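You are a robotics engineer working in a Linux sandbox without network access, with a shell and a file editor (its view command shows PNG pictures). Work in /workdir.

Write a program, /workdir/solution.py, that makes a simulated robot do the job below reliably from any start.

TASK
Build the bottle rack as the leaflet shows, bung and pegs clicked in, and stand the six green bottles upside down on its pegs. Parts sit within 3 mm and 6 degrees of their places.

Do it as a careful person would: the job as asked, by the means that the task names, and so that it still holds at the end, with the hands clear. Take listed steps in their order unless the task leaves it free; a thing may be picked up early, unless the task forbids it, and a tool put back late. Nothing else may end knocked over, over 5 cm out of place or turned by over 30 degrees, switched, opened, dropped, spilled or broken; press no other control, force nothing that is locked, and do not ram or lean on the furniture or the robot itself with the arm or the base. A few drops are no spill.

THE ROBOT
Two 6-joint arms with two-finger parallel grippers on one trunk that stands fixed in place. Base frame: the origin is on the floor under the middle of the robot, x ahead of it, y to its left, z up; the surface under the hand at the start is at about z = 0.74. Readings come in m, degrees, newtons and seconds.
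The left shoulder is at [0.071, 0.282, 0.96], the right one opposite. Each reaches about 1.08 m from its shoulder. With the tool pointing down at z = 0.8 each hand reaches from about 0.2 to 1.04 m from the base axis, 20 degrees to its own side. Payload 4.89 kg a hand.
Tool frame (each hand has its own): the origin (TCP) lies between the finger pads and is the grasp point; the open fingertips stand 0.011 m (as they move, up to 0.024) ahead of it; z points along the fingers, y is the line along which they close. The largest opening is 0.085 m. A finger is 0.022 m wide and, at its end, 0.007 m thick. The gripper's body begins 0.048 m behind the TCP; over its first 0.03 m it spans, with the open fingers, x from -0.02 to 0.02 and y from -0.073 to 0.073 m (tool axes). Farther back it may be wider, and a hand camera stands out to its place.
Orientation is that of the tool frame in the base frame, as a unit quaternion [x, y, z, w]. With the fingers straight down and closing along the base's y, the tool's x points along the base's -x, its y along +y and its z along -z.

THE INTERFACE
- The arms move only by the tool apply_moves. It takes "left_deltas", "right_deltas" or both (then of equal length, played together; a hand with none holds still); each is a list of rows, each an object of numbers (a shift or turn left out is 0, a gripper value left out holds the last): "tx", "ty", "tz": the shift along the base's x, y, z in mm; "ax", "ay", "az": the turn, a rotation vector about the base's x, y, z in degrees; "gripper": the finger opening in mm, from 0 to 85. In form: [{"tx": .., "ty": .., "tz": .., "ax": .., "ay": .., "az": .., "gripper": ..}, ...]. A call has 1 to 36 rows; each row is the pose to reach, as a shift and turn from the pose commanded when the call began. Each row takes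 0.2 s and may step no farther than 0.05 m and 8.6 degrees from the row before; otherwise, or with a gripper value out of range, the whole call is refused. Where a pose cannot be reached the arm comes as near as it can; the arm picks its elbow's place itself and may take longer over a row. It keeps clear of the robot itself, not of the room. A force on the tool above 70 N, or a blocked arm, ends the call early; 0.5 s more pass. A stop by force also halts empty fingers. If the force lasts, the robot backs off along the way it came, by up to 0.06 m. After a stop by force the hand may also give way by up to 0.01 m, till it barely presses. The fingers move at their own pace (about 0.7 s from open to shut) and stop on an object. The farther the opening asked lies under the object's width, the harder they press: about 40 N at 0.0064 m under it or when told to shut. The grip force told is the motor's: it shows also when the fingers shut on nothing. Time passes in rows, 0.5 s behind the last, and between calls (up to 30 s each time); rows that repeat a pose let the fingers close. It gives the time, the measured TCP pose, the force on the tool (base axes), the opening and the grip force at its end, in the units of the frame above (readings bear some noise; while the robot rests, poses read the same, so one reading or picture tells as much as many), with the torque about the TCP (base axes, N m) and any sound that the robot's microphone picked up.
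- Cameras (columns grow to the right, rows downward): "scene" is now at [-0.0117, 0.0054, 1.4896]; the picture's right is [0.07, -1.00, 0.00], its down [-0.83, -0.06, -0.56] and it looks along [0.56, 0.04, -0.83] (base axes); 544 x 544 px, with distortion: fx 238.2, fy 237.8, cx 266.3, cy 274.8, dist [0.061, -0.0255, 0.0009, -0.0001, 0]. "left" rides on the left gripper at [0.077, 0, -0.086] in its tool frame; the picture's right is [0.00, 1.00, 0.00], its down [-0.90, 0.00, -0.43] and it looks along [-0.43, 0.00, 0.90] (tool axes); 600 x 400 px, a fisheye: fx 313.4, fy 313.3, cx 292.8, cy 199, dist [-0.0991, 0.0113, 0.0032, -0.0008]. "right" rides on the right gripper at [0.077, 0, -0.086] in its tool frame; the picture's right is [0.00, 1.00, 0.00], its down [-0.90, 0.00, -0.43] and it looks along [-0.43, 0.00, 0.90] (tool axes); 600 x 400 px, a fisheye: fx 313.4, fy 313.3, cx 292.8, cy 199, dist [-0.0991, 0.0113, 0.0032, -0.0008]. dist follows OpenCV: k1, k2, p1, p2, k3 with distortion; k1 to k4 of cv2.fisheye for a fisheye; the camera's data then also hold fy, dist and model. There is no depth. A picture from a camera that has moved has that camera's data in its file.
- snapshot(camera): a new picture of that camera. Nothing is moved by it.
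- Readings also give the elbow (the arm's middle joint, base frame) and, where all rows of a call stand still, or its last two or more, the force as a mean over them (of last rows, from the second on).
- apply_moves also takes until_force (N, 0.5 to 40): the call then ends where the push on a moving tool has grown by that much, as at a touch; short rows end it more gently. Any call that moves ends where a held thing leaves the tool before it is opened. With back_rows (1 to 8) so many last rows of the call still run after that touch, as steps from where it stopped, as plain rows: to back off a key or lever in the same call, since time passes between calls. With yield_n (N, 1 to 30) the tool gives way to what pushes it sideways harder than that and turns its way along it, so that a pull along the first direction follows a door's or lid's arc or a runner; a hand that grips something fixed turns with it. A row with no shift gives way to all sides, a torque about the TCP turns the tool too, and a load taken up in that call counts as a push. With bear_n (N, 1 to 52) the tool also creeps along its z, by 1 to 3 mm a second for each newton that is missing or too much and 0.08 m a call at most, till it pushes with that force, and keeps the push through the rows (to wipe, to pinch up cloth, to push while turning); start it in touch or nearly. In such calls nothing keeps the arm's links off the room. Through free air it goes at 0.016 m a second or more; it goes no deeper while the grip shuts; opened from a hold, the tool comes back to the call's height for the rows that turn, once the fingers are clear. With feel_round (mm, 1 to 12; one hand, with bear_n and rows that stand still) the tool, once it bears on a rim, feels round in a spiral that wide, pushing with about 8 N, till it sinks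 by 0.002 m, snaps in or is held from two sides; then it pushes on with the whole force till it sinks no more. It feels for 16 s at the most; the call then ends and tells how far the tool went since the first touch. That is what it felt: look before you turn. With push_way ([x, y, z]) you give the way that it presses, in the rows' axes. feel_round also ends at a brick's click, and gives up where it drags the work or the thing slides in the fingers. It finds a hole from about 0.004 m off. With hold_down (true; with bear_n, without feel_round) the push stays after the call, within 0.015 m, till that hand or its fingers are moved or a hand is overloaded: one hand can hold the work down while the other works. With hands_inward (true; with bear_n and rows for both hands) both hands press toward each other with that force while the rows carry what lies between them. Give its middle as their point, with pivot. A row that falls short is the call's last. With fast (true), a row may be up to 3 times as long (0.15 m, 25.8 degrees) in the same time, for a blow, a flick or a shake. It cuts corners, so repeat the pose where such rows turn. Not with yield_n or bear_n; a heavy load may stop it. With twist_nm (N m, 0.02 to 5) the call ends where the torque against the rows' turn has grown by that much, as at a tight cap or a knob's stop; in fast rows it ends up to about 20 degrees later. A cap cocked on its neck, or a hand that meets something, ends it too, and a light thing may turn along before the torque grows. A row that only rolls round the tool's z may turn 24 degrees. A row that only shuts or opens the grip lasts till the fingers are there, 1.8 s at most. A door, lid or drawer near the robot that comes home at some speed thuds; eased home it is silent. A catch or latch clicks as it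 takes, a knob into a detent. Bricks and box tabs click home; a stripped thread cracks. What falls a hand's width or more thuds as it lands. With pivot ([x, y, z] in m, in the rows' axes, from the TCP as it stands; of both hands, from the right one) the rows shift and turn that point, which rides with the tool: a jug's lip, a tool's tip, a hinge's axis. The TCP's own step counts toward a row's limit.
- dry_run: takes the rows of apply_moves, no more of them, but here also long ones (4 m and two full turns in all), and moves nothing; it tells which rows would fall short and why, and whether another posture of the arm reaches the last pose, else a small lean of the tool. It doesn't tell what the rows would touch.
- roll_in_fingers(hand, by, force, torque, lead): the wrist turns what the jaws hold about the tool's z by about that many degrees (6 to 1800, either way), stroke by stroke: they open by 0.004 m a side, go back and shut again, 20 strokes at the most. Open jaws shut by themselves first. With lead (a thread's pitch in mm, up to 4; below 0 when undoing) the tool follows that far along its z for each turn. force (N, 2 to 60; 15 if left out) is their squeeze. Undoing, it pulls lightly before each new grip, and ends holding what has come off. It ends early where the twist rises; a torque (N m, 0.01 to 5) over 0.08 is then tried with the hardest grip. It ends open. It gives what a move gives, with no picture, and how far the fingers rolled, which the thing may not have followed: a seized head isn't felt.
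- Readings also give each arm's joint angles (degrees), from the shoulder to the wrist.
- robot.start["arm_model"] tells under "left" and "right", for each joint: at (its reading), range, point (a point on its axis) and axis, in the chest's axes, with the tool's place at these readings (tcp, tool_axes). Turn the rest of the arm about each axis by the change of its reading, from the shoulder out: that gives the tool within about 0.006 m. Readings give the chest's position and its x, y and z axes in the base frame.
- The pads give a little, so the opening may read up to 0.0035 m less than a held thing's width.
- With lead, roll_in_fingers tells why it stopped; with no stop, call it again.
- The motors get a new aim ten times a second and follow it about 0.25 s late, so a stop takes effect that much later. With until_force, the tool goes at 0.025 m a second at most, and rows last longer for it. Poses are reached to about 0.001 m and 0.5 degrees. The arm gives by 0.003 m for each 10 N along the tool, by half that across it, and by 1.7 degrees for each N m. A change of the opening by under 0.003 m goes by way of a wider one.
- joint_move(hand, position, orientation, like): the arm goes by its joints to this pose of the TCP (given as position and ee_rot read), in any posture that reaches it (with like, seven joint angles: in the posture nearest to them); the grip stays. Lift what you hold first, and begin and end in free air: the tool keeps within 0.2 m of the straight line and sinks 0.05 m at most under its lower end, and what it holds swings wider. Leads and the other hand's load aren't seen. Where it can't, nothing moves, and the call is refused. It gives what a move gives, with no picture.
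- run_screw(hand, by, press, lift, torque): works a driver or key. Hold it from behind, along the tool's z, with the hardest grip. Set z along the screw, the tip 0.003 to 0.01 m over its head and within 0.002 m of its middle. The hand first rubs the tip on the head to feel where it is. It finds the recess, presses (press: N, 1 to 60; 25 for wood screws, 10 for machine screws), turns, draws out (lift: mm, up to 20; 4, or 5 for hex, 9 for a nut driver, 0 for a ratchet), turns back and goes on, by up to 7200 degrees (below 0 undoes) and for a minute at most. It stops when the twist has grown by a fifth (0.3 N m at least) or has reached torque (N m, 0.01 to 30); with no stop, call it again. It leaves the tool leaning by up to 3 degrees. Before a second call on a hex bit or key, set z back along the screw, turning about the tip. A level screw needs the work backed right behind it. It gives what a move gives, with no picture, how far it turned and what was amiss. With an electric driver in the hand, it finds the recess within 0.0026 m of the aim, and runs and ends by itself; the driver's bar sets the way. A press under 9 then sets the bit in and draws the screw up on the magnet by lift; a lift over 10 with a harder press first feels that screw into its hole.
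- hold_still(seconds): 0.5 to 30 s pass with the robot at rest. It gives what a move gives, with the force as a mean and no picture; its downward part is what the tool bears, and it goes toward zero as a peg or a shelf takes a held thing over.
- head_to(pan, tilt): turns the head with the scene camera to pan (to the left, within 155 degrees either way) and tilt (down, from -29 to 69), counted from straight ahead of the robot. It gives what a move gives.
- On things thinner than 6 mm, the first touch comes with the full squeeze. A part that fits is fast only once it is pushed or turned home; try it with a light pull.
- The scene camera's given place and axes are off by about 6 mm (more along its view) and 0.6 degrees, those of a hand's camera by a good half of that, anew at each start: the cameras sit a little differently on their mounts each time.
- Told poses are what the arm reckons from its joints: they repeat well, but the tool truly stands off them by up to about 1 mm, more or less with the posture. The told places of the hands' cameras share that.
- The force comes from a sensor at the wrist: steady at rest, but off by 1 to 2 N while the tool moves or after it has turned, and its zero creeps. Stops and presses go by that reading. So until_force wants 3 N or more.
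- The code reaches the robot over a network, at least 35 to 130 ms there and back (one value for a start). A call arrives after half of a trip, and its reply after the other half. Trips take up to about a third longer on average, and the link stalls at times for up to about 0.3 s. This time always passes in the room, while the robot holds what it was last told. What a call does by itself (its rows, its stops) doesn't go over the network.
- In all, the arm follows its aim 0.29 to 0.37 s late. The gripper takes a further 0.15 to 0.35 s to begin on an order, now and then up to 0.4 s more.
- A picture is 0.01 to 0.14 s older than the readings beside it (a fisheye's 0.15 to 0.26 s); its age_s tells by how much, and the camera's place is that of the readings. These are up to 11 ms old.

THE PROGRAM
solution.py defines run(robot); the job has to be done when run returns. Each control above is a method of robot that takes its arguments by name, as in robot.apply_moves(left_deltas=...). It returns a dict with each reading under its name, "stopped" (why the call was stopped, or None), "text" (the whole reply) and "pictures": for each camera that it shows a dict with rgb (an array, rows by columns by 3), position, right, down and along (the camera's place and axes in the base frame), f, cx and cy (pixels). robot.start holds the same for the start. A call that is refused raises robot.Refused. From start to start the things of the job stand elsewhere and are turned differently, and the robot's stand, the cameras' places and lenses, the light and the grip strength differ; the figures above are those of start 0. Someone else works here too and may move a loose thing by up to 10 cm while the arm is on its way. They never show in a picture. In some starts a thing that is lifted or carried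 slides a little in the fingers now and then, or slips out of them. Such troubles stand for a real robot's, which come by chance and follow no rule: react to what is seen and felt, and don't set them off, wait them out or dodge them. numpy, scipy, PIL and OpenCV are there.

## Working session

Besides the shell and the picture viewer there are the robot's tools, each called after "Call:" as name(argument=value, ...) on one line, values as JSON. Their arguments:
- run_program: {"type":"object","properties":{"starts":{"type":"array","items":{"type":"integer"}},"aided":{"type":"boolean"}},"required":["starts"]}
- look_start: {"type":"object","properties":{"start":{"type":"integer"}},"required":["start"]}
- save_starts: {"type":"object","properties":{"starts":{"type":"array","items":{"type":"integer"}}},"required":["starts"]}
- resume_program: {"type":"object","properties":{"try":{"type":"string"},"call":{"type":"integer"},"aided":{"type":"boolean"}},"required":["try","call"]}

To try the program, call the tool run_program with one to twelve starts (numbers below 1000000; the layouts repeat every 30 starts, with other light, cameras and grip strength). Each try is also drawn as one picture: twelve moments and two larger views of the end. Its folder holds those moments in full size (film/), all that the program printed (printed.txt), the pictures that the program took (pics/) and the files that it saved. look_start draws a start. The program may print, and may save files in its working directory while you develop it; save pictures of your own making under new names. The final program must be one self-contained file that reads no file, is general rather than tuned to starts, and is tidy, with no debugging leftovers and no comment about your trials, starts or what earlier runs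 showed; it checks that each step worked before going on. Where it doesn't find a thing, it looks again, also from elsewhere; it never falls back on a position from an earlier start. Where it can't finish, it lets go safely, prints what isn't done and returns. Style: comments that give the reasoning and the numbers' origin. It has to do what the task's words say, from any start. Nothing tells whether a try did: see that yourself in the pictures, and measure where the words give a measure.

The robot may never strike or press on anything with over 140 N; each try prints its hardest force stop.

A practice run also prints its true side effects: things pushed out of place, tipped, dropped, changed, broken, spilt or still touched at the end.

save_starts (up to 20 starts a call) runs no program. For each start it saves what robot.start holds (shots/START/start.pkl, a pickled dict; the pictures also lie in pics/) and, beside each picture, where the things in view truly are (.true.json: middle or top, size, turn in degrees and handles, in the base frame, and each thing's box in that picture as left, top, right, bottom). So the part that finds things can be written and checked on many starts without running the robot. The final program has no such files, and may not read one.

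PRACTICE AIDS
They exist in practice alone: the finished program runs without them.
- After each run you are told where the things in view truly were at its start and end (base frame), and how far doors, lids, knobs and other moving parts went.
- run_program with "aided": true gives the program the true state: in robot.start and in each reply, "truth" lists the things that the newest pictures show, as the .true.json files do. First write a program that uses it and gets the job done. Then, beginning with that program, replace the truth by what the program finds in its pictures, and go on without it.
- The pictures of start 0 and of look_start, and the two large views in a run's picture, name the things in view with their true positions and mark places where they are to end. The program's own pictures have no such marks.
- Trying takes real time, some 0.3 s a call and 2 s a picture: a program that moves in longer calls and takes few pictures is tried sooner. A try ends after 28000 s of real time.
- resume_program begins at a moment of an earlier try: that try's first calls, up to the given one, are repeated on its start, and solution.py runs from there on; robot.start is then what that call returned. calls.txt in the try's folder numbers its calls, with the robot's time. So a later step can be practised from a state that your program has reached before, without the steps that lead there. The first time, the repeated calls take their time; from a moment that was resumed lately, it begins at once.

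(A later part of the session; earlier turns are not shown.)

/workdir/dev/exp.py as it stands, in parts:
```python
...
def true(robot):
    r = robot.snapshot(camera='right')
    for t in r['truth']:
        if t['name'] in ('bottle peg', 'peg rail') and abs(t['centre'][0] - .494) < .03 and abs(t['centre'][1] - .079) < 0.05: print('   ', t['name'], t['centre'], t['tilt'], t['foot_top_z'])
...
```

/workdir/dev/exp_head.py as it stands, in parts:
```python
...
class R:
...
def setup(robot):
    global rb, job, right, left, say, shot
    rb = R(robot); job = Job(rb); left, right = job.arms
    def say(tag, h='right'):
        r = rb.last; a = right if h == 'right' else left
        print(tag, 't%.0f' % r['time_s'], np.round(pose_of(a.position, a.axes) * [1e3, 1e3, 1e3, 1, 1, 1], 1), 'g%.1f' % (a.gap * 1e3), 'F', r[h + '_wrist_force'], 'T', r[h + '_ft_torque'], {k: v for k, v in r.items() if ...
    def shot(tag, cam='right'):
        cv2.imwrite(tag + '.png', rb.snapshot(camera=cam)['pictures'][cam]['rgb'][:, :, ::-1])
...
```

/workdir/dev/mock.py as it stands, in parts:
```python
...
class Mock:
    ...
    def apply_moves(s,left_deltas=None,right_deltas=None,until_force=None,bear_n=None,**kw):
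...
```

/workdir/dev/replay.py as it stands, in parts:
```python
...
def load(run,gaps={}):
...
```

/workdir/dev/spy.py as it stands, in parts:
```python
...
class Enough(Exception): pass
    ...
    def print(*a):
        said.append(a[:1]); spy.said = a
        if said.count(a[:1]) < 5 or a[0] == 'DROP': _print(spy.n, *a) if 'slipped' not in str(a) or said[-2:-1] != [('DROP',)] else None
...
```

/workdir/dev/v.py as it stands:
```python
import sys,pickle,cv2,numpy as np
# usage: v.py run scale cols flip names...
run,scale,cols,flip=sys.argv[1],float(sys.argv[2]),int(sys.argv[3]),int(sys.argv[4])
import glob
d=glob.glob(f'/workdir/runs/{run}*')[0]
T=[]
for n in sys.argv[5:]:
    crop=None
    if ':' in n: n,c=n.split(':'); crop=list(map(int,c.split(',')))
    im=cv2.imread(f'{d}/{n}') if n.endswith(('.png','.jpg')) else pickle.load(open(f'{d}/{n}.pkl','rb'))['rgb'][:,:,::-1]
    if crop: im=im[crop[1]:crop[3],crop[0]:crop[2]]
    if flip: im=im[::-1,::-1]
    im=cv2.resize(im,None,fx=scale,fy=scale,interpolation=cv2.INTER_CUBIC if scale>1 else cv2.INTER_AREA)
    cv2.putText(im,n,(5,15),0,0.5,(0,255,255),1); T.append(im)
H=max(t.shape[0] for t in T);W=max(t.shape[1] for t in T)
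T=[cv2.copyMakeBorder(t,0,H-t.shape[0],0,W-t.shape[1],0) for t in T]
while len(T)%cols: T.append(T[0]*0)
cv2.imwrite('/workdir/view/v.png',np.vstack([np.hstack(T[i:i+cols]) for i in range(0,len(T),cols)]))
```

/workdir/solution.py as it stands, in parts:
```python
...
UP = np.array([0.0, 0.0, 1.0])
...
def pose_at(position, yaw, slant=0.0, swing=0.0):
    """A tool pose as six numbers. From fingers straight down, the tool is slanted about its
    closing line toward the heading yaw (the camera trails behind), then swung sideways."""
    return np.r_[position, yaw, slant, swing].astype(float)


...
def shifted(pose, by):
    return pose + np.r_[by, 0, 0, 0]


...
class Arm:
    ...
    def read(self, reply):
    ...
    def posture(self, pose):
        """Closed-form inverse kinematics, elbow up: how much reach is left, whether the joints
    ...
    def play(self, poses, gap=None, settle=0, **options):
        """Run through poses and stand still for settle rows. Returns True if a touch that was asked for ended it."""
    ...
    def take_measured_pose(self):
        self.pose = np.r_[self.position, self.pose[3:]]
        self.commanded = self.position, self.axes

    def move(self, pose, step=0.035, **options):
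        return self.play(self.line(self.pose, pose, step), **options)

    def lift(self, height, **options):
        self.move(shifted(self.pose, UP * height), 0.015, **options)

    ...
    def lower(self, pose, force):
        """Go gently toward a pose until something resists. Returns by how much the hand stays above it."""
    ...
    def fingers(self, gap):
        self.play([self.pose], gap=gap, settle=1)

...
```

```bash
cd /workdir && cat dev/exp_head.py; echo ------; cat dev/exp.py; echo -----; diff runs/031_start124/solution.py runs/026_start124/solution.py | tail -60; python - <<'E'
import json,glob
for f in glob.glob('/workdir/shots/4/pics/*.true.json')+glob.glob('/workdir/shots/4/*.true.json'):
    d=json.load(open(f)); 
    for t in (d if isinstance(d,list) else d.get('things',[])):
        if 'tray' in t['name'] or 'peg' in t['name'] or 'pan' in t['name']: print(f[-22:],{k:t[k] for k in t if k not in('box',)})
    break
E
```

```text
import pickle
class R:
    def __init__(s, robot):
        s.r = robot; s.Refused = robot.Refused
        s.start = dict(pickle.load(open('/workdir/shots/4/start.pkl', 'rb'))); s.start.update(robot.start); s.last = s.start
    def __getattr__(s, k):
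        def f(**kw):
            r = getattr(s.r, k)(**kw)
            if k != 'snapshot': s.last = r
            return r
        return f
def setup(robot):
    global rb, job, right, left, say, shot
    rb = R(robot); job = Job(rb); left, right = job.arms
    def say(tag, h='right'):
        r = rb.last; a = right if h == 'right' else left
        print(tag, 't%.0f' % r['time_s'], np.round(pose_of(a.position, a.axes) * [1e3, 1e3, 1e3, 1, 1, 1], 1), 'g%.1f' % (a.gap * 1e3), 'F', r[h + '_wrist_force'], 'T', r[h + '_ft_torque'], {k: v for k, v in r.items() if 'mean' in k and h in k}, r.get('heard') or '', r['stopped'] or '')
    def shot(tag, cam='right'):
        cv2.imwrite(tag + '.png', rb.snapshot(camera=cam)['pictures'][cam]['rgb'][:, :, ::-1])
np.set_printoptions(suppress=True)
def hold(spot=(0.42, -0.19), force=50):
    spot = np.r_[spot, 0.744]
    p = pose_at(spot, -90, 35); p = shifted(p, -axes_of(p)[:, 2] * 0.024 + UP * 0.02)
    left.move(pose_at((0.5, 0.1, 1.11), -60, 20), gap=0)
    left.move(shifted(p, UP * 0.12 + (0, 0.05, 0))); left.move(p)
    left.lower(shifted(p, -UP * 0.025), 5)
    left.play([left.pose], settle=8, bear_n=force, push_way=[0, 0, -1], hold_down=True); say('press', 'left')
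def true(tag):
    r = rb.snapshot(camera='right'); cv2.imwrite(tag + '.png', r['pictures']['right']['rgb'][:, :, ::-1])
    t = min((t for t in r['truth'] if t['name'] == 'bottle peg'), key=lambda t: apart(t['centre'], right.position))
    print('   ', tag, t['centre'], 'tilt', t['tilt'], 'yaw', t['yaw'], t['foot_top_z'])
------
def tell(r, tag):
    print('==', tag, [r.get(k) for k in ('right_position', 'right_finger_gap', 'right_grip_force', 'right_wrist_force', 'right_ft_torque', 'heard', 'stopped')])
def true(robot):
    r = robot.snapshot(camera='right')
    for t in r['truth']:
        if t['name'] in ('bottle peg', 'peg rail') and abs(t['centre'][0] - .494) < .03 and abs(t['centre'][1] - .079) < 0.05: print('   ', t['name'], t['centre'], t['tilt'], t['foot_top_z'])
def run(robot):
    tell(robot.start, 's'); true(robot)
    for f in (4, 8, 12, 16, 20, 22):
        r = robot.apply_moves(right_deltas=[{}] * 7, bear_n=f, push_way=[0, 0, -1]); tell(r, 'push%d' % f); true(robot)
-----
1541,1590d1540
< 
< import pickle
< class R:
<     def __init__(s, robot):
<         s.r = robot; s.Refused = robot.Refused
<         s.start = dict(pickle.load(open('/workdir/shots/4/start.pkl', 'rb'))); s.start.update(robot.start); s.last = s.start
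<     def __getattr__(s, k):
<         def f(**kw):
<             r = getattr(s.r, k)(**kw)
<             if k != 'snapshot': s.last = r
<             return r
<         return f
< def setup(robot):
<     global rb, job, right, left, say, shot
<     rb = R(robot); job = Job(rb); left, right = job.arms
<     def say(tag, h='right'):
<         r = rb.last; a = right if h == 'right' else left
<         print(tag, 't%.0f' % r['time_s'], np.round(pose_of(a.position, a.axes) * [1e3, 1e3, 1e3, 1, 1, 1], 1), 'g%.1f' % (a.gap * 1e3), 'F', r[h + '_wrist_force'], 'T', r[h + '_ft_torque'], {k: v for k, v in r.items() if 'mean' in k and h in k}, r.get('heard') or '', r['stopped'] or '')
<     def shot(tag, cam='right'):
<         cv2.imwrite(tag + '.png', rb.snapshot(camera=cam)['pictures'][cam]['rgb'][:, :, ::-1])
< np.set_printoptions(suppress=True)
< def hold(spot=(0.42, -0.19), force=50):
<     spot = np.r_[spot, 0.744]
<     p = pose_at(spot, -90, 35); p = shifted(p, -axes_of(p)[:, 2] * 0.024 + UP * 0.02)
<     left.move(pose_at((0.5, 0.1, 1.11), -60, 20), gap=0)
<     left.move(shifted(p, UP * 0.12 + (0, 0.05, 0))); left.move(p)
<     left.lower(shifted(p, -UP * 0.025), 5)
<     left.play([left.pose], settle=8, bear_n=force, push_way=[0, 0, -1], hold_down=True); say('press', 'left')
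< def true(tag):
<     r = rb.snapshot(camera='right'); cv2.imwrite(tag + '.png', r['pictures']['right']['rgb'][:, :, ::-1])
<     t = min((t for t in r['truth'] if t['name'] == 'bottle peg'), key=lambda t: apart(t['centre'], right.position))
<     print('   ', tag, t['centre'], 'tilt', t['tilt'], 'yaw', t['yaw'], t['foot_top_z'])
< def run(robot):
<     setup(robot)
<     right.lift(-0.012)
<     right.fingers(0); say('grip')
<     hold((0.40, -0.195))
<     true('a')
<     right.lift(0.009, settle=2); say('up')
<     home = right.pose.copy()
<     pivot = np.array([0.372, -0.254, 0.757])
<     lever = home[:3] - pivot
<     for k, (axis, amp) in enumerate([(about('z', -30) @ (1, 0, 0), 12), (about('z', -30) @ (0, 1, 0), 8), (UP, 20), (about('z', -30) @ (1, 0, 0), 20)]):
<         P = []; cur = right.pose
<         for a in (amp, -amp) * 4 + (0,):
<             T = Rotation.from_rotvec(axis * a, degrees=True).as_matrix()
<             nxt = pose_of(pivot + T @ lever, T @ axes_of(home)); P += right.line(cur, nxt); cur = nxt
<         try: right.play(P, settle=2)
<         except Exception as e: print(e)
<         say('rock'); true('b%d' % k)
cs/000_scene.true.json {'name': 'drip pan', 'centre': [0.57, 0.158, 0.749], 'size': [0.296, 0.2, 0.018], 'yaw': -86.0, 'tilt': 0, 'foot_top_z': [0.74, 0.758]}
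cs/000_scene.true.json {'name': 'peg rail', 'centre': [0.535, -0.098, 0.755], 'size': [0.264, 0.046, 0.023], 'yaw': 0.0, 'tilt': 0, 'foot_top_z': [0.744, 0.767]}
cs/000_scene.true.json {'name': 'peg rail', 'centre': [0.681, -0.363, 0.751], 'size': [0.264, 0.046, 0.023], 'yaw': 0.0, 'tilt': 0, 'foot_top_z': [0.74, 0.763]}
cs/000_scene.true.json {'name': 'bottle peg', 'centre': [0.37, -0.254, 0.785], 'size': [0.03, 0.03, 0.08], 'yaw': -135.0, 'tilt': 3, 'foot_top_z': [0.744, 0.826]}
cs/000_scene.true.json {'name': 'bottle peg', 'centre': [0.377, -0.388, 0.78], 'size': [0.03, 0.03, 0.08], 'yaw': 2.0, 'tilt': 0, 'foot_top_z': [0.74, 0.82]}
cs/000_scene.true.json {'name': 'bottle peg', 'centre': [0.369, 0.093, 0.78], 'size': [0.03, 0.03, 0.08], 'yaw': 51.0, 'tilt': 0, 'foot_top_z': [0.74, 0.82]}
cs/000_scene.true.json {'name': 'bottle peg', 'centre': [0.451, -0.175, 0.784], 'size': [0.03, 0.03, 0.08], 'yaw': 87.0, 'tilt': 0, 'foot_top_z': [0.744, 0.824]}
cs/000_scene.true.json {'name': 'bottle peg', 'centre': [0.751, -0.163, 0.78], 'size': [0.03, 0.03, 0.08], 'yaw': -162.0, 'tilt': 0, 'foot_top_z': [0.74, 0.82]}
cs/000_scene.true.json {'name': 'bottle peg', 'centre': [0.881, -0.205, 0.78], 'size': [0.03, 0.03, 0.08], 'yaw': 14.0, 'tilt': 0, 'foot_top_z': [0.74, 0.82]}
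```

```bash
cd /workdir && ls runs/034_start124 runs/034_start124/pics runs/033_start124/pics | head -80; cat runs/043_start184/printed.txt; cat src/a_head.py src/b_things.py
```

```text
runs/033_start124/pics:
161_right.json
161_right.png
163_right.json
163_right.png
165_right.json
165_right.png
167_right.json
167_right.png
170_right.json
170_right.png
172_right.json
172_right.png
174_right.json
174_right.png
176_right.json
176_right.png

runs/034_start124:
b8.png
b9.png
calls.txt
film
film.png
pics
printed.txt
solution.py

runs/034_start124/pics:
170_right.json
170_right.png
172_right.json
172_right.png
Setback: a rail is not where it was seen.
Setback: a peg is stuck to what it stands on.
Setback: a peg is stuck to what it stands on.
Not done: the second row of pegs (2 of 3 in place), the second row of bottles (2 of 3 in place).
"""Build the bottle rack as the leaflet shows and stand six bottles upside down on its pegs.

The leaflet's order is: bung, both rails, the pegs of the rail that lies to the left of the way from
the pan's middle to its drain, the other rail's pegs, and then the bottles, row by row in that order.

The right hand builds. The left hand lifts each bottle by its neck and holds it out level, and the
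right hand takes it by its base, which turns it over without a hand having to go low among the others.
Things are found by laying their outlines on the hand cameras' pictures, and are looked at again from
just above before every grasp and every placing.

Lengths are in m and angles in degrees unless said otherwise. Sizes of things were measured in the
pictures; those of the hand come from the robot's description.
"""
import contextlib
import copy
import itertools
from collections import namedtuple

import cv2
import numpy as np
from scipy import ndimage
from scipy.spatial.distance import cdist
from scipy.spatial.transform import Rotation

UP = np.array([0.0, 0.0, 1.0])
TABLE_Z = 0.74
FLOOR = 0.004                         # thickness of the floors of the pan and the trays
REACH = (0.25, -0.72, 1.15, 0.72)     # x0, y0, x1, y1 of what the hands can reach
CAMERA_AT = np.array([0.077, 0.0, -0.086])
CAMERA_ALONG = np.array([-0.43, 0.0, 0.903])

# Places in the pan, whose x runs from its middle to its drain, and on a rail, whose x runs along it.
DRAIN_AT = np.array([0.046, 0.0, 0.009])
BUNG_SEAT = np.array([0.046, 0.0, 0.005])
RAIL_SEATS = ((0.0, 0.052, FLOOR), (0.0, -0.052, FLOOR))
STUDS = (0.0, -0.092, 0.092)
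PEG_SEAT_Z = 0.014
BOTTLE_SEAT_Z = 0.013                 # a bottle's mouth rests on the foot of its peg


class Setback(Exception):
    """A step went wrong in a way that looking again and retrying may cure."""


# Geometry


def unit(v):
    return np.asarray(v, float) / np.linalg.norm(v)


def about(axis, degrees):
    return Rotation.from_euler(axis, degrees, degrees=True).as_matrix()


def angle_between(axes, other_axes):
    return np.degrees(Rotation.from_matrix(axes @ other_axes.T).magnitude())


def heading_of(v):
    return float(np.degrees(np.arctan2(v[1], v[0])))


def wrap(degrees, period=360.0):
    return (degrees + period / 2) % period - period / 2


def apart(a, b):
    """Distance seen from above."""
    return float(np.hypot(a[0] - b[0], a[1] - b[1]))


def square(centre, reach):
    return np.r_[centre[:2] - reach, centre[:2] + reach]


def axes_along(way):
    """Axes whose z points this way and whose y is level."""
    return about("ZY", [heading_of(way), np.degrees(np.arccos(np.clip(way[2], -1, 1)))])


def pose_at(position, yaw, slant=0.0, swing=0.0):
    """A tool pose as six numbers. From fingers straight down, the tool is slanted about its
    closing line toward the heading yaw (the camera trails behind), then swung sideways."""
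    return np.r_[position, yaw, slant, swing].astype(float)


def axes_of(pose):
    return about("ZXY", [pose[3], pose[5], -pose[4]]) * [-1.0, 1.0, -1.0]


def pose_of(position, axes):
    yaw, slant = np.arctan2(-axes[0, 1], axes[1, 1]), np.arctan2(-axes[2, 0], -axes[2, 2])
    return pose_at(position, *np.degrees([yaw, slant, np.arcsin(np.clip(axes[2, 1], -1, 1))]))


def shifted(pose, by):
    return pose + np.r_[by, 0, 0, 0]


def clearance(spheres, others, slack=0.0):
    """Least distance between two sets of spheres, given as rows (x, y, z, radius),
    if the others may stand off sideways by the slack."""
    beside = np.maximum(cdist(spheres[:, :2], others[:, :2]) - slack, 0)
    return float((np.hypot(beside, spheres[:, 2:3] - others[:, 2]) - spheres[:, 3:] - others[:, 3]).min(initial=1))


# The things


def turned_piece(profile, x=0.0):
    """Points on a convex solid of revolution, from (radius, height) pairs in mm."""
    angles = np.linspace(0, 2 * np.pi, 24, endpoint=False)
    return np.array([(x + r * np.cos(a) / 1000, r * np.sin(a) / 1000, z / 1000) for r, z in profile for a in angles])


def plate(length, width, z, corner=0.0):
    """Points round a level rectangle with rounded corners."""
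    return np.vstack([turned_piece([(corner * 1000, 0)]) + (x * (length / 2 - corner), y * (width / 2 - corner), z)
                      for x in (1, -1) for y in (1, -1)])


class Kind:
    """A kind of thing: the cue that sets it off in a picture, the match that a true one exceeds, its
    outline as convex pieces above the middle of its foot, spheres (x, y, z, radius) that cover it, and
    the faces that show instead of that outline when its y points up, it is upside down, or its y points down."""

    def __init__(self, name, cue, least_match, pieces, spheres, faces=()):
        self.name, self.cue, self.least_match, self.faces = name, cue, least_match, faces
        self.pieces, self.points, self.spheres = pieces, np.vstack([*pieces, *faces]), np.reshape(spheres, (-1, 4))
        self.radius, self.height = self.points[:, 1].max(), self.points[:, 2].max()


PAN = Kind("pan", "light", 0.7, [plate(0.2965, 0.200, 0.0175, 0.016)],
           [(0.146 * x, 0.098 * y, 0.014, 0.004) for run in np.linspace(-1, 1, 35)
            for x, y in ((run, 1), (run, -1), (1, run), (-1, run))]
           + [(x, y, z, 0.004) for x, y, z in turned_piece([(8, 5)], DRAIN_AT[0])[::2]])      # the drain's collar
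DRAIN = Kind("drain", "dark", 0.4, [turned_piece([(6.8, 0)])], [])
RAIL = Kind("rail", "plain", 0.5,
            [plate(0.2633, 0.0451, 0.0132)] + [turned_piece([(4.2, 15.5), (4.2, 21)], x) for x in STUDS],
            [(x, y, 0.007, 0.007) for x in np.linspace(-0.125, 0.125, 29) for y in (-0.017, 0, 0.017)]
            + [(x, 0, 0.018, 0.005) for x in STUDS],
            [plate(0.2633, 0.0128, 0.0225)[:, [0, 2, 1]] + UP * 0.007, plate(0.2633, 0.0451, 0.0005),
             plate(0.2633, 0.0128, -0.0225)[:, [0, 2, 1]] + UP * 0.007])
BUNG = Kind("bung", "dark", 0.5,
            [turned_piece([(5, 0), (6.5, 2), (6.5, 7)]), turned_piece([(11, 6.5), (10.8, 9.5)]),
             turned_piece([(6, 10), (6, 23.2)])],
            [(0, 0, 0.0105, 0.011), (0, 0, 0.018, 0.007)])
PEG = Kind("peg", "red", 0.45,
           [turned_piece([(14.6, 0.3), (14.7, 11.6)]), turned_piece([(7.1, 11), (7.1, 66), (3, 79.2)])],
           [(0, 0, 0.010, 0.016)] + [(0, 0, z, 0.008) for z in (0.03, 0.04, 0.05, 0.06, 0.072)])
BOTTLE = Kind("bottle", "green", 0.45,
              [turned_piece([(24.5, 1), (26.6, 3), (26.8, 86), (24.8, 96), (20, 106), (13, 118)]),
               turned_piece([(12.7, 118), (12.4, 149.5)])],
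              [(0, 0, z, 0.029) for z in (0.025, 0.045, 0.07, 0.09)] + [(0, 0, z, 0.016) for z in (0.12, 0.138)]
              + [(x, y, 0.012, 0.015) for x in (0.011, -0.011) for y in (0.011, -0.011)])
# An A3 sheet that leans back by 22 degrees on a tent-shaped stand.
LEAFLET = Kind("leaflet", "light", 0.65, [(plate(0.297, 0.42, 0) + (0.1485, 0, 0)) @ about("y", 68)],
               [(0.11 + side * (0.088 - 0.4 * z), y, z, 0.024) for side in (1, -1)
                for y in np.linspace(-0.19, 0.19, 13) for z in np.linspace(0.01, 0.26, 9)])
PADS = Kind("open finger pads", "edge", 0.7,
            [np.vstack([plate(0.022, 0.0375, side * y, 0.004)[:, [0, 2, 1]] for y in (0.0425, 0.0493)])
             + UP * (0.011 - 0.0375 / 2) for side in (1, -1)], [])
ROUND = (BUNG, PEG, BOTTLE)


class Thing:
    """Where a thing is believed to be: the middle of its foot, and its axes."""

    def __init__(self, kind, foot, axes=np.eye(3)):
        self.kind, self.foot, self.axes = kind, np.array(foot, float), axes
        self.match = self.seen = 0.0
        self.lost = False           # it has left the fingers and has not been seen since
        self.tumbled = False        # it may lie in any way, which takes a close look to tell

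    def at(self, local):
        return self.foot + np.asarray(local) @ self.axes.T

    def along(self, height):
        return self.at(UP * height)

    @property
    def middle(self):
        return self.along(self.kind.height / 2)

    @property
    def yaw(self):
        return heading_of(self.axes[:, 0])

    @property
    def tilt(self):
        return float(np.degrees(np.arccos(np.clip(self.axes[2, 2], -1, 1))))

    @property
    def lowest(self):
        return self.at(self.kind.points)[:, 2].min()

    @property
    def convincing(self):
        return self.match > self.kind.least_match

    @property
    def certain(self):
        return self.match > self.kind.least_match + 0.15

    def pieces(self):
        pieces, faces = self.kind.pieces, self.kind.faces
        if faces and self.tilt > 50:
            pieces = [faces[1]] if self.tilt > 130 else [faces[0 if self.axes[2, 1] > 0 else 2]] + pieces[1:]
        return [self.at(piece) for piece in pieces]

    def spheres(self):
        return np.c_[self.at(self.kind.spheres[:, :3]), self.kind.spheres[:, 3]]

    def carried(self, origin, axes):
        """The thing as seen from outside the frame (origin, axes) in which it is given."""
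        return Thing(self.kind, origin + axes @ self.foot, axes @ self.axes)

    def relative_to(self, origin, axes):
        return self.carried(-axes.T @ origin, axes.T)

    def turned(self, turn, pivot):
        return self.carried(pivot - turn @ pivot, turn)

    def put_on(self, point):
        """The thing as it is turned now, with its middle over the point and resting at its height."""
        return Thing(self.kind, self.foot + point - np.r_[self.middle[:2], self.lowest], self.axes)

    def become(self, other):
        self.foot, self.axes, self.lost = other.foot, other.axes, False


def spheres_of(things):
    return np.vstack([np.empty((0, 4))] + [thing.spheres() for thing in things])


def fingertip(gap):
    """How far the fingertips stand ahead of the TCP: they swing on 57 mm links,
    from 24 mm when shut to 11 mm when fully open."""
    return 0.024 - 0.057 + np.sqrt(0.057 ** 2 - (gap / 2 - 0.005) ** 2)


def hand_pieces(gap):
    """What a hand's camera sees of it, as convex pieces in the tool frame: fingers, links and palm."""
    tip, half = fingertip(gap), gap / 2
    outlines = [(0.0115, [(half, tip), (half + 0.008, tip), (half + 0.014, tip - 0.018),
                          (half + 0.014, tip - 0.04), (half, tip - 0.04)]),
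                (0.019, [(half + 0.001, tip - 0.038), (half + 0.034, tip - 0.038), (0.075, -0.07),
                         (0.075, -0.085), (0.006, -0.085)]),
                (0.021, [(0, -0.055), (0.03, -0.055), (0.03, -0.085), (0, -0.085)])]
    return [np.array([(x, side * y, z) for y, z in outline for x in (depth, -depth)])
            for depth, outline in outlines for side in (1, -1)]


def hand_spheres(gap):
    """Spheres that cover a hand, in the tool frame: camera, body, and then the fingers with their links."""
    tip, half = fingertip(gap), gap / 2
    spheres = [(0.082, 0, -0.100, 0.020), (0.055, 0, -0.115, 0.014), (-0.042, 0, -0.104, 0.026),
               (0, 0, -0.075, 0.028), (0, 0, -0.115, 0.040), (0, 0, -0.160, 0.042), (0, 0, -0.200, 0.042)]
    for side in (1, -1):
        spheres += [(x, side * (half + 0.004), tip - 0.004, 0.004) for x in (0.0075, 0, -0.0075)]
        spheres += [(x, side * (half + 0.005), tip - back, 0.007) for x in (0.005, -0.005) for back in (0.016, 0.029)]
        spheres += [(0, side * (half + 0.017), tip - 0.052, 0.017),
                    (0, side * (half / 2 + 0.037), -0.054, 0.017), (0, side * 0.055, -0.078, 0.018)]
    return np.array(spheres)
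```

```bash
cd /workdir && cat > dev/exp.py <<'E'
def run(robot):
    setup(robot)
    right.move(pose_at((0.3725, -0.2555, 0.8207), -10, 25), 0.01, settle=2)
    right.fingers(0); say('grip')
    p = pose_at((0.40, -0.11, 0.79), -90, 5); print(left.posture(p)[:2])
    left.move(pose_at((0.5, 0.1, 1.11), -60, 10), gap=0)
    left.move(shifted(p, UP * 0.12 + (0, 0.03, 0))); left.move(p)
    left.lower(shifted(p, -UP * 0.03), 5); say('floor', 'left')
    left.take_measured_pose(); left.lift(0.002, settle=2)
    left.move(shifted(left.pose, (0, 0.09, 0)), 0.005, until_force=6); say('rim', 'left')
    left.play([left.pose], settle=8, bear_n=40, push_way=[0, 0, -1], hold_down=True); say('press', 'left')
    true('a'); shot('l', 'left')
    for k in range(16):
        try:
            right.move(shifted(right.pose, (0, -0.003, 0)), 0.001, settle=2)
        except Setback as e:
            print(e); say('stop'); true('s%d' % k); break
        say('push'); print('     L', rb.last['left_wrist_force'], rb.last['left_position']); true('b%d' % k)
        if abs(rb.last['right_wrist_force'][1]) > 55: break
E
cat /tmp/solution_v10.py dev/exp_head.py dev/exp.py > solution.py; python -c "import solution"
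```

```text
(no output)
```

Call:
resume_program(try="026_start124", call=121, aided=true)

```text
start 124: the program ran to its end; ended at 295 s after 44 calls; force stops 0; side effects: drier tray right is still touched; drier peg1 is still touched; picture: runs/047_start124/film.png
truly, at the start (base frame, m): drip pan middle [0.57, 0.158, 0.749], turned -86.0 degrees; peg rail middle [0.535, -0.098, 0.755], turned 0.0 degrees; peg rail middle [0.681, -0.363, 0.751], turned 0.0 degrees; stubby beer bottle middle [0.426, 0.52, 0.819], turned -92.0 degrees; stubby beer bottle middle [0.413, 0.431, 0.819], turned -102.0 degrees; stubby beer bottle middle [0.524, 0.438, 0.819], turned -151.0 degrees; stubby beer bottle middle [0.401, 0.236, 0.815], turned 142.0 degrees; stubby beer bottle middle [0.671, 0.566, 0.819], turned 104.0 degrees; stubby beer bottle middle [0.634, 0.416, 0.819], turned -65.0 degrees; drain bung middle [0.396, -0.202, 0.756], turned -176.0 degrees; bottle peg middle [0.37, -0.254, 0.785], turned -135.0 degrees; bottle peg middle [0.377, -0.388, 0.78], turned 2.0 degrees; bottle peg middle [0.369, 0.093, 0.78], turned 51.0 degrees; bottle peg middle [0.451, -0.175, 0.784], turned 87.0 degrees; bottle peg middle [0.751, -0.163, 0.78], turned -162.0 degrees; bottle peg middle [0.881, -0.205, 0.78], turned 14.0 degrees
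truly, at the end (base frame, m): drip pan middle [0.571, 0.158, 0.749], turned -86.0 degrees; peg rail middle [0.623, 0.162, 0.755], turned 95.0 degrees; peg rail middle [0.519, 0.154, 0.755], turned 94.0 degrees; stubby beer bottle middle [0.401, 0.236, 0.815], turned 142.0 degrees; bottle peg middle [0.366, -0.265, 0.785], turned -138.0 degrees; bottle peg middle [0.377, -0.388, 0.78], turned 2.0 degrees; bottle peg middle [0.631, 0.069, 0.799], turned 82.0 degrees; bottle peg middle [0.881, -0.205, 0.78], turned 14.0 degrees; parts tray middle [0.53, -0.202, 0.746], turned -92.0 degrees
5.3 F [3.3, 15.2, 0.3] T [0.64, -0.06, -0.08] {'right_mean force': [3.34, 16.18, 0.62]}  
     L [-4.8, -4.5, 38.2] [0.4014, -0.0768, 0.7686]
    b5 [0.37, -0.261, 0.785] tilt 5 yaw -135.0 [0.744, 0.826]
push t281 [ 373.4 -265.1  820.8  -10.    25.     0.7] g15.3 F [4.1, 14.6, 0.3] T [0.82, -0.03, -0.03] {'right_mean force': [4.19, 15.34, 0.62]}  
     L [-4.9, -5.5, 37.5] [0.4014, -0.0771, 0.7686]
    b6 [0.37, -0.262, 0.785] tilt 6 yaw -135.0 [0.743, 0.827]
push t283 [ 373.5 -265.6  820.9   -9.8   25.1    0.7] g15.6 F [3.9, 12.7, -0.3] T [0.81, -0.1, -0.02] {'right_mean force': [3.99, 13.15, -0.1]}  
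     L [-4.8, -5.4, 37.7] [0.4014, -0.0771, 0.7686]
    b7 [0.371, -0.263, 0.785] tilt 6 yaw -135.0 [0.743, 0.827]
push t284 [ 373.2 -266.8  821.3  -10.2   24.9   -0.2] g15.3 F [1.2, 10.0, 0.6] T [0.24, -0.02, -0.18] {}  
     L [-2.9, -9.7, 37.3] [0.4025, -0.0786, 0.7688]
    b8 [0.367, -0.264, 0.785] tilt 6 yaw -137.0 [0.743, 0.827]
push t286 [ 373.6 -267.3  821.2  -10.3   25.2   -0.3] g15.3 F [6.9, 7.4, 0.0] T [0.28, -0.11, -0.27] {}  
     L [-2.7, -12.2, 41.1] [0.4022, -0.079, 0.7687]
    b9 [0.367, -0.264, 0.785] tilt 6 yaw -137.0 [0.743, 0.827]
push t287 [ 373.7 -267.7  821.5  -10.3   25.2   -0.4] g15.3 F [6.3, 6.8, 1.0] T [0.32, -0.08, -0.21] {}  
     L [-4.1, -10.8, 41.8] [0.4022, -0.0791, 0.7687]
    b10 [0.367, -0.264, 0.785] tilt 7 yaw -137.0 [0.743, 0.827]
push t289 [ 373.7 -268.   821.6  -10.3   25.2   -0.4] g15.3 F [2.1, 5.5, 3.8] T [0.34, 0.1, 0.03] {}  
     L [-2.0, -11.5, 40.2] [0.4022, -0.0791, 0.7687]
    b11 [0.367, -0.264, 0.785] tilt 7 yaw -137.0 [0.743, 0.827]
push t290 [ 373.7 -268.2  821.6  -10.4   25.2   -0.4] g15.3 F [3.7, 4.9, 3.1] T [0.22, -0.05, -0.04] {}  
     L [-2.7, -10.7, 41.4] [0.4022, -0.0791, 0.7687]
    b12 [0.367, -0.264, 0.785] tilt 7 yaw -137.0 [0.743, 0.827]
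push t292 [ 373.6 -268.2  821.6  -10.3   25.2   -0.5] g15.3 F [5.1, 3.6, 4.0] T [0.33, 0.13, -0.08] {}  
     L [-3.9, -10.6, 42.7] [0.4022, -0.0791, 0.7687]
    b13 [0.367, -0.265, 0.785] tilt 7 yaw -137.0 [0.743, 0.827]
push t293 [ 373.9 -268.6  821.6  -10.5   25.2   -0.5] g14.7 F [5.7, 3.4, 0.4] T [0.21, -0.1, -0.17] {}  
     L [-3.0, -11.5, 41.4] [0.4022, -0.079, 0.7687]
    b14 [0.366, -0.265, 0.785] tilt 7 yaw -137.0 [0.743, 0.827]
push t295 [ 374.2 -269.   821.4  -10.1   25.3   -0.7] g14.1 F [5.6, 3.9, 2.6] T [-0.06, -0.11, -0.17] {}  
     L [-3.8, -10.6, 42.0] [0.4021, -0.079, 0.7687]
    b15 [0.366, -0.265, 0.785] tilt 7 yaw -138.0 [0.743, 0.828]
```

```bash
cd /workdir && cp /tmp/solution_v10.py solution.py; head -24 runs/047_start124/printed.txt | cut -c1-220; python dev/v.py 047 1 2 1 a.png l.png b6.png b15.png
```

```text
grip t251 [ 372.4 -255.3  820.6  -10.2   25.1   -0.2] g14.7 F [1.0, -0.4, -0.3] T [0.05, 0.14, -0.02] {'right_mean force': [0.81, -0.15, -0.41]}  
(np.float64(0.31517344969176797), np.True_)
floor t261 [ 400.4 -110.4  769.   -89.8    4.9   -0. ] g0.0 F [0.4, 0.1, 0.0] T [0.0, 0.07, 0.0] {}  stopped in row 2 (left hand): the force on the tool changed by as much as was asked; the commanded pose now lies on the
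rim t265 [400.4 -72.8 770.6 -90.2   5.    0. ] g0.0 F [-0.1, -1.6, -0.2] T [0.05, -0.06, 0.01] {}  stopped in row 10 (left hand): the force on the tool changed by as much as was asked; the commanded pose now lies on the 
press t268 [400.8 -73.2 768.6 -90.2   4.7   0.3] g0.0 F [-8.0, 6.4, 38.4] T [0.5, 0.18, 0.05] {'left_mean force': [-7.11, 5.75, 35.33]}  
    a [0.37, -0.254, 0.785] tilt 3 yaw -135.0 [0.744, 0.826]
push t270 [ 372.6 -256.   820.4  -10.1   25.1    0.2] g14.7 F [0.5, 4.1, 0.9] T [0.3, 0.18, -0.05] {'right_mean force': [1.26, 4.97, 0.95]}  
     L [-5.4, 4.0, 36.5] [0.4008, -0.074, 0.7684]
    b0 [0.37, -0.255, 0.785] tilt 3 yaw -135.0 [0.744, 0.826]
push t272 [ 372.7 -258.2  820.2  -10.1   25.1    0.6] g14.7 F [3.5, 8.2, 0.6] T [0.37, 0.02, -0.13] {'right_mean force': [3.28, 9.04, 0.53]}  
     L [-5.1, 2.2, 39.5] [0.4013, -0.0751, 0.7686]
    b1 [0.37, -0.257, 0.785] tilt 3 yaw -135.0 [0.744, 0.826]
push t274 [ 372.9 -260.5  820.4  -10.    25.     0.9] g14.7 F [3.3, 11.6, 0.1] T [0.51, 0.07, -0.08] {'right_mean force': [3.3, 12.43, 0.3]}  
     L [-5.0, -2.4, 38.7] [0.4015, -0.0761, 0.7686]
    b2 [0.37, -0.259, 0.785] tilt 4 yaw -135.0 [0.744, 0.826]
push t276 [ 372.8 -261.5  820.6  -10.    25.     0.9] g15.3 F [3.2, 10.1, -0.2] T [0.54, -0.02, -0.05] {'right_mean force': [3.39, 10.46, -0.01]}  
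     L [-4.9, -2.3, 38.8] [0.4015, -0.0761, 0.7686]
    b3 [0.37, -0.26, 0.785] tilt 4 yaw -135.0 [0.744, 0.826]
push t277 [ 372.8 -261.8  820.6   -9.9   25.1    0.9] g15.3 F [3.3, 8.6, -0.2] T [0.57, -0.04, -0.01] {}  
     L [-4.9, -2.3, 38.6] [0.4015, -0.0761, 0.7686]
    b4 [0.37, -0.26, 0.785] tilt 4 yaw -135.0 [0.744, 0.826]
push t279 [ 373.2 -263.7  820.7  -10.    25.     0.6] g15.3 F [3.3, 15.2, 0.3] T [0.64, -0.06, -0.08] {'right_mean force': [3.34, 16.18, 0.62]}  
     L [-4.8, -4.5, 38.2] [0.4014, -0.0768, 0.7686]
    b5 [0.37, -0.261, 0.785] tilt 5 yaw -135.0 [0.744, 0.826]
```

View /workdir/view/v.png

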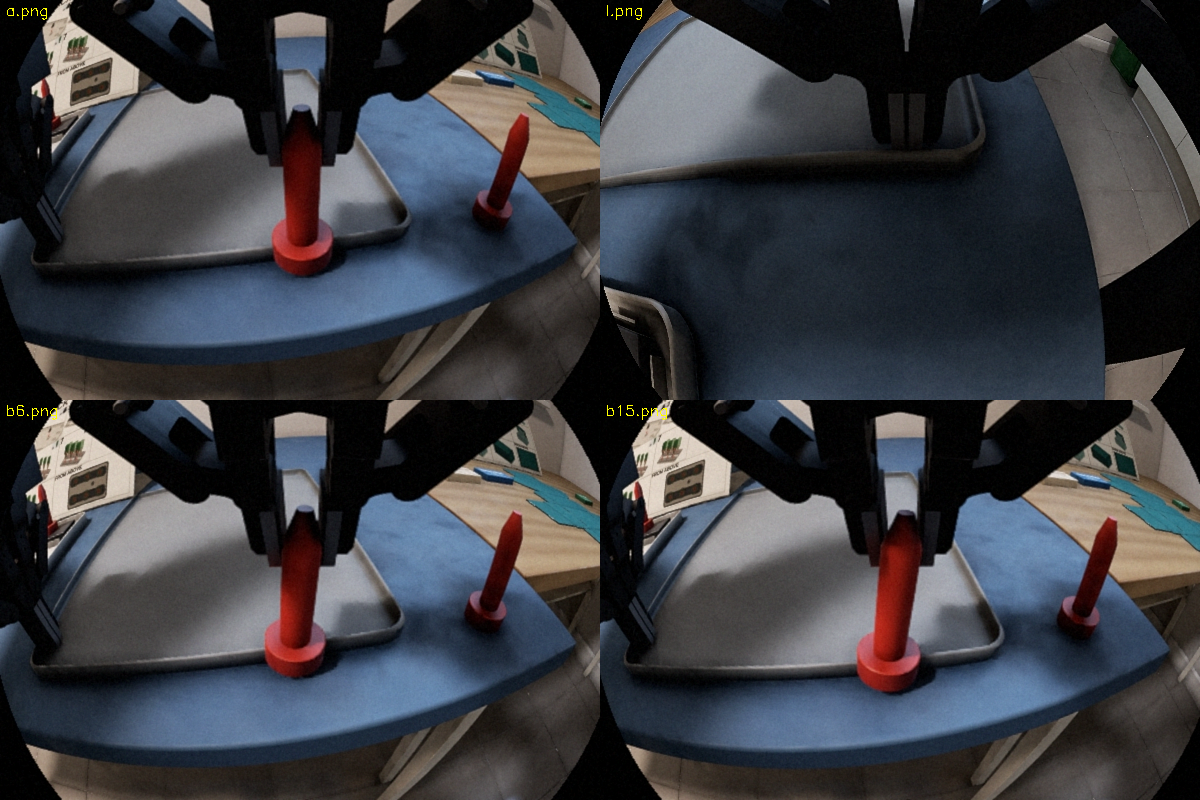

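```bash
cd /workdir && cat > dev/exp.py <<'E'
def run(robot):
    setup(robot)
    right.move(pose_at((0.3725, -0.2555, 0.8207), -10, 25), 0.01, settle=2)
    right.fingers(0); say('grip')
    p = pose_at((0.40, -0.09, 0.79), -90, 5)
    left.move(pose_at((0.5, 0.1, 1.11), -60, 10), gap=0)
    left.move(shifted(p, UP * 0.12 + (0, 0.03, 0))); left.move(p)
    left.lower(shifted(p, -UP * 0.03), 5)
    left.take_measured_pose(); left.lift(0.002, settle=2)
    left.move(shifted(left.pose, (0, 0.09, 0)), 0.005, until_force=6)
    left.play([left.pose], settle=8, bear_n=40, push_way=[0, 0, -1], hold_down=True); say('press', 'left')
    pivot = np.array([0.372, -0.266, 0.745])
    for k in range(12):
        r = rb.apply_moves(right_deltas=[{'ax': a, 'ty': -0.3 * a * (k < 4)} for a in (1, 2, 3, 4, 4, 4)], pivot=(pivot - right.position).tolist()); right.read(r)
        say('lever'); print('     L', r['left_wrist_force'], r['left_position'], [l for l in r['text'].split('\n') if 'reach' in l or 'short' in l]); true('b%d' % k)
        if r['stopped'] or abs(r['right_wrist_force'][1]) > 45: break
    for k in range(6):
        r = rb.apply_moves(right_deltas=[{'tz': a} for a in (2, 4, 4, 4)]); right.read(r); say('up'); true('u%d' % k)
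E
cat /tmp/solution_v10.py dev/exp_head.py dev/exp.py > solution.py; python -c "import solution"
```

```text
(no output)
```

Call:
resume_program(try="026_start124", call=121, aided=true)

```text
start 124: the program ran to its end; ended at 291 s after 46 calls; force stops 0; side effects: drier tray right is still touched; drier peg1 is still touched; picture: runs/048_start124/film.png
truly, at the start (base frame, m): drip pan middle [0.57, 0.158, 0.749], turned -86.0 degrees; peg rail middle [0.535, -0.098, 0.755], turned 0.0 degrees; peg rail middle [0.681, -0.363, 0.751], turned 0.0 degrees; stubby beer bottle middle [0.426, 0.52, 0.819], turned -92.0 degrees; stubby beer bottle middle [0.413, 0.431, 0.819], turned -102.0 degrees; stubby beer bottle middle [0.524, 0.438, 0.819], turned -151.0 degrees; stubby beer bottle middle [0.401, 0.236, 0.815], turned 142.0 degrees; stubby beer bottle middle [0.671, 0.566, 0.819], turned 104.0 degrees; stubby beer bottle middle [0.634, 0.416, 0.819], turned -65.0 degrees; drain bung middle [0.396, -0.202, 0.756], turned -176.0 degrees; bottle peg middle [0.37, -0.254, 0.785], turned -135.0 degrees; bottle peg middle [0.377, -0.388, 0.78], turned 2.0 degrees; bottle peg middle [0.369, 0.093, 0.78], turned 51.0 degrees; bottle peg middle [0.451, -0.175, 0.784], turned 87.0 degrees; bottle peg middle [0.751, -0.163, 0.78], turned -162.0 degrees; bottle peg middle [0.881, -0.205, 0.78], turned 14.0 degrees
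truly, at the end (base frame, m): drip pan middle [0.571, 0.158, 0.749], turned -86.0 degrees; peg rail middle [0.623, 0.162, 0.755], turned 95.0 degrees; peg rail middle [0.519, 0.154, 0.755], turned 94.0 degrees; stubby beer bottle middle [0.426, 0.52, 0.819], turned -92.0 degrees; stubby beer bottle middle [0.413, 0.431, 0.819], turned -102.0 degrees; stubby beer bottle middle [0.524, 0.438, 0.819], turned -151.0 degrees; stubby beer bottle middle [0.401, 0.236, 0.815], turned 142.0 degrees; stubby beer bottle middle [0.671, 0.566, 0.819], turned 104.0 degrees; stubby beer bottle middle [0.634, 0.416, 0.819], turned -65.0 degrees; drain bung middle [0.574, 0.112, 0.757], turned 169.0 degrees; bottle peg middle [0.368, -0.255, 0.806], turned -137.0 degrees; bottle peg middle [0.377, -0.388, 0.78], turned 2.0 degrees; bottle peg middle [0.615, 0.253, 0.798], turned 47.0 degrees; bottle peg middle [0.631, 0.069, 0.799], turned 82.0 degrees; bottle peg middle [0.623, 0.162, 0.798], turned -147.0 degrees; bottle peg middle [0.881, -0.205, 0.78], turned 14.0 degrees
ar as the arm can: row 3 (row 3: the arm would meet the robot's body; short by 0.004 m and 3.0 degrees)"]
    b8 [0.37, -0.256, 0.785] tilt 3 yaw -135.0 [0.744, 0.826]
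lever t279 [ 372.5 -257.4  820.6  -10.    24.7    2. ] g14.7 F [1.3, 2.8, 0.3] T [0.12, 0.11, -0.1] {}  
     L [-5.3, 4.9, 37.7] [0.4007, -0.0732, 0.7685] ["right hand out of reach, approached as far as the arm can: row 3 (row 3: the arm would meet the robot's body; short by 0.004 m and 3.0 degrees)"]
    b9 [0.37, -0.256, 0.785] tilt 3 yaw -135.0 [0.744, 0.826]
lever t281 [ 372.5 -257.4  820.6  -10.    24.7    2. ] g14.7 F [1.1, 2.5, 0.4] T [0.15, 0.11, -0.08] {}  
     L [-5.3, 5.0, 37.8] [0.4007, -0.0732, 0.7685] ["right hand out of reach, approached as far as the arm can: row 3 (row 3: the arm would meet the robot's body; short by 0.004 m and 3.0 degrees)"]
    b10 [0.37, -0.256, 0.785] tilt 3 yaw -135.0 [0.744, 0.826]
lever t282 [ 372.5 -257.5  820.7  -10.    24.7    2. ] g14.7 F [0.8, 2.4, 0.2] T [0.14, 0.1, -0.07] {}  
     L [-5.3, 4.9, 37.9] [0.4007, -0.0732, 0.7685] ["right hand out of reach, approached as far as the arm can: row 3 (row 3: the arm would meet the robot's body; short by 0.004 m and 3.0 degrees)"]
    b11 [0.37, -0.256, 0.785] tilt 3 yaw -135.0 [0.744, 0.826]
up t284 [ 372.7 -257.   823.9   -9.9   24.8    1.8] g14.7 F [1.2, 4.3, -5.4] T [0.09, 0.06, -0.03] {'right_mean force': [1.29, 5.23, -6.43]}  
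    u0 [0.37, -0.256, 0.788] tilt 3 yaw -134.0 [0.747, 0.829]
up t285 [ 372.9 -256.9  827.9   -9.9   24.8    1.8] g14.7 F [1.2, 4.8, -5.7] T [0.02, 0.08, -0.06] {'right_mean force': [1.23, 5.73, -6.5]}  
    u1 [0.37, -0.256, 0.792] tilt 3 yaw -134.0 [0.751, 0.833]
up t286 [ 373.1 -256.5  831.8   -9.9   24.8    1.8] g14.7 F [1.5, 5.4, -5.9] T [0.03, 0.07, -0.06] {'right_mean force': [1.6, 6.21, -7.05]}  
    u2 [0.37, -0.255, 0.796] tilt 3 yaw -134.0 [0.755, 0.837]
up t288 [ 372.7 -256.8  835.2  -10.    24.7    2. ] g14.7 F [1.8, 6.8, -6.9] T [0.17, 0.09, -0.07] {'right_mean force': [2.56, 7.79, -7.51]}  
    u3 [0.37, -0.255, 0.8] tilt 3 yaw -134.0 [0.759, 0.841]
up t290 [ 373.  -257.1  838.7  -10.2   24.7    1.8] g14.7 F [3.9, 6.8, -8.7] T [-0.11, 0.11, -0.37] {'right_mean force': [3.48, 6.02, -8.15]}  
    u4 [0.369, -0.256, 0.803] tilt 2 yaw -137.0 [0.762, 0.844]
up t291 [ 372.9 -256.7  841.8  -10.3   24.5    1.8] g14.7 F [3.7, 6.4, -10.3] T [-0.02, 0.17, -0.19] {'right_mean force': [2.92, 6.67, -10.5]}  
    u5 [0.368, -0.255, 0.806] tilt 2 yaw -137.0 [0.765, 0.846]
```

```bash
cd /workdir && cp /tmp/solution_v10.py solution.py; sed "s/{'right_mean force'//" runs/048_start124/printed.txt | cut -c1-260 | head -40
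```

```text
grip t251 [ 372.4 -255.3  820.6  -10.2   25.1   -0.2] g14.7 F [1.0, -0.4, -0.3] T [0.05, 0.14, -0.02] : [0.81, -0.15, -0.41]}  
press t267 [400.7 -73.  768.5 -89.9   4.9   0.3] g0.0 F [-5.0, 4.9, 38.1] T [0.35, 0.16, 0.06] {'left_mean force': [-6.27, 5.52, 35.5]}  
lever t268 [ 372.7 -256.4  820.5   -9.9   24.6    1.8] g14.7 F [0.6, 4.6, 0.0] T [0.12, 0.08, -0.05] {}  
     L [-4.6, 4.6, 37.1] [0.4008, -0.0731, 0.7685] ["right hand out of reach, approached as far as the arm can: row 4 (row 4: the arm would meet the robot's body; short by 0.004 m and 2.0 degrees)"]
    b0 [0.37, -0.255, 0.785] tilt 3 yaw -135.0 [0.744, 0.826]
lever t269 [ 372.7 -256.8  820.5  -10.    24.6    2.1] g14.7 F [1.7, 3.8, 0.2] T [0.13, 0.1, -0.07] {}  
     L [-5.2, 5.0, 37.9] [0.4008, -0.0731, 0.7685] ["right hand out of reach, approached as far as the arm can: row 2 (row 2: the arm would meet the robot's body; short by 0.003 m and 2.0 degrees)"]
    b1 [0.37, -0.255, 0.785] tilt 3 yaw -135.0 [0.744, 0.826]
lever t270 [ 372.7 -256.9  820.5  -10.    24.6    2.1] g14.7 F [1.7, 3.1, 0.3] T [0.16, 0.12, -0.07] {}  
     L [-4.8, 4.6, 38.0] [0.4008, -0.0731, 0.7685] ["right hand out of reach, approached as far as the arm can: row 2 (row 2: the arm would meet the robot's body; short by 0.003 m and 2.0 degrees)"]
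    b2 [0.37, -0.255, 0.785] tilt 3 yaw -135.0 [0.744, 0.826]
lever t271 [ 372.5 -257.1  820.5  -10.    24.6    2.1] g14.7 F [2.0, 2.9, 0.3] T [0.14, 0.13, -0.1] {}  
     L [-5.2, 5.2, 38.1] [0.4008, -0.0731, 0.7685] ["right hand out of reach, approached as far as the arm can: row 2 (row 2: the arm would meet the robot's body; short by 0.003 m and 2.0 degrees)"]
    b3 [0.37, -0.255, 0.785] tilt 3 yaw -135.0 [0.744, 0.826]
lever t273 [ 372.5 -257.2  820.5  -10.    24.6    2.1] g14.7 F [1.8, 2.6, 0.4] T [0.16, 0.11, -0.07] {}  
     L [-5.2, 5.0, 38.0] [0.4008, -0.0731, 0.7685] ["right hand out of reach, approached as far as the arm can: row 3 (row 3: the arm would meet the robot's body; short by 0.004 m and 3.0 degrees)"]
    b4 [0.37, -0.255, 0.785] tilt 3 yaw -135.0 [0.744, 0.826]
lever t274 [ 372.5 -257.2  820.5  -10.    24.6    2.1] g14.7 F [1.8, 2.2, 0.6] T [0.18, 0.14, -0.07] {}  
     L [-5.2, 5.1, 37.9] [0.4008, -0.0731, 0.7685] ["right hand out of reach, approached as far as the arm can: row 3 (row 3: the arm would meet the robot's body; short by 0.004 m and 3.0 degrees)"]
    b5 [0.37, -0.256, 0.785] tilt 3 yaw -135.0 [0.744, 0.826]
lever t275 [ 372.5 -257.3  820.5  -10.    24.6    2.1] g14.7 F [1.7, 2.4, 0.2] T [0.16, 0.09, -0.07] {}  
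     L [-5.3, 4.7, 38.0] [0.4008, -0.0731, 0.7685] ["right hand out of reach, approached as far as the arm can: row 3 (row 3: the arm would meet the robot's body; short by 0.004 m and 3.0 degrees)"]
    b6 [0.37, -0.256, 0.785] tilt 3 yaw -135.0 [0.744, 0.826]
lever t277 [ 372.5 -257.3  820.5  -10.    24.6    2.1] g14.7 F [1.6, 2.3, 0.1] T [0.16, 0.08, -0.08] {}  
     L [-5.4, 4.9, 37.7] [0.4008, -0.0731, 0.7685] ["right hand out of reach, approached as far as the arm can: row 3 (row 3: the arm would meet the robot's body; short by 0.004 m and 3.0 degrees)"]
    b7 [0.37, -0.256, 0.785] tilt 3 yaw -135.0 [0.744, 0.826]
lever t278 [ 372.5 -257.3  820.6  -10.    24.6    2.1] g14.7 F [1.6, 2.4, 0.5] T [0.16, 0.14, -0.07] {}  
     L [-5.0, 5.0, 38.0] [0.4008, -0.0732, 0.7685] ["right hand out of reach, approached as far as the arm can: row 3 (row 3: the arm would meet the robot's body; short by 0.004 m and 3.0 degrees)"]
    b8 [0.37, -0.256, 0.785] tilt 3 yaw -135.0 [0.744, 0.826]
lever t279 [ 372.5 -257.4  820.6  -10.    24.7    2. ] g14.7 F [1.3, 2.8, 0.3] T [0.12, 0.11, -0.1] {}  
     L [-5.3, 4.9, 37.7] [0.4007, -0.0732, 0.7685] ["right hand out of reach, approached as far as the arm can: row 3 (row 3: the arm would meet the robot's body; short by 0.004 m and 3.0 degrees)"]
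    b9 [0.37, -0.256, 0.785] tilt 3 yaw -135.0 [0.744, 0.826]
lever t281 [ 372.5 -257.4  820.6  -10.    24.7    2. ] g14.7 F [1.1, 2.5, 0.4] T [0.15, 0.11, -0.08] {}  
     L [-5.3, 5.0, 37.8] [0.4007, -0.0732, 0.7685] ["right hand out of reach, approached as far as the arm can: row 3 (row 3: the arm would meet the robot's body; short by 0.004 m and 3.0 degrees)"]
    b10 [0.37, -0.256, 0.785] tilt 3 yaw -135.0 [0.744, 0.826]
lever t282 [ 372.5 -257.5  820.7  -10.    24.7    2. ] g14.7 F [0.8, 2.4, 0.2] T [0.14, 0.1, -0.07] {}  
     L [-5.3, 4.9, 37.9] [0.4007, -0.0732, 0.7685] ["right hand out of reach, approached as far as the arm can: row 3 (row 3: the arm would meet the robot's body; short by 0.004 m and 3.0 degrees)"]
    b11 [0.37, -0.256, 0.785] tilt 3 yaw -135.0 [0.744, 0.826]
up t284 [ 372.7 -257.   823.9   -9.9   24.8    1.8] g14.7 F [1.2, 4.3, -5.4] T [0.09, 0.06, -0.03] : [1.29, 5.23, -6.43]}  
    u0 [0.37, -0.256, 0.788] tilt 3 yaw -134.0 [0.747, 0.829]
```

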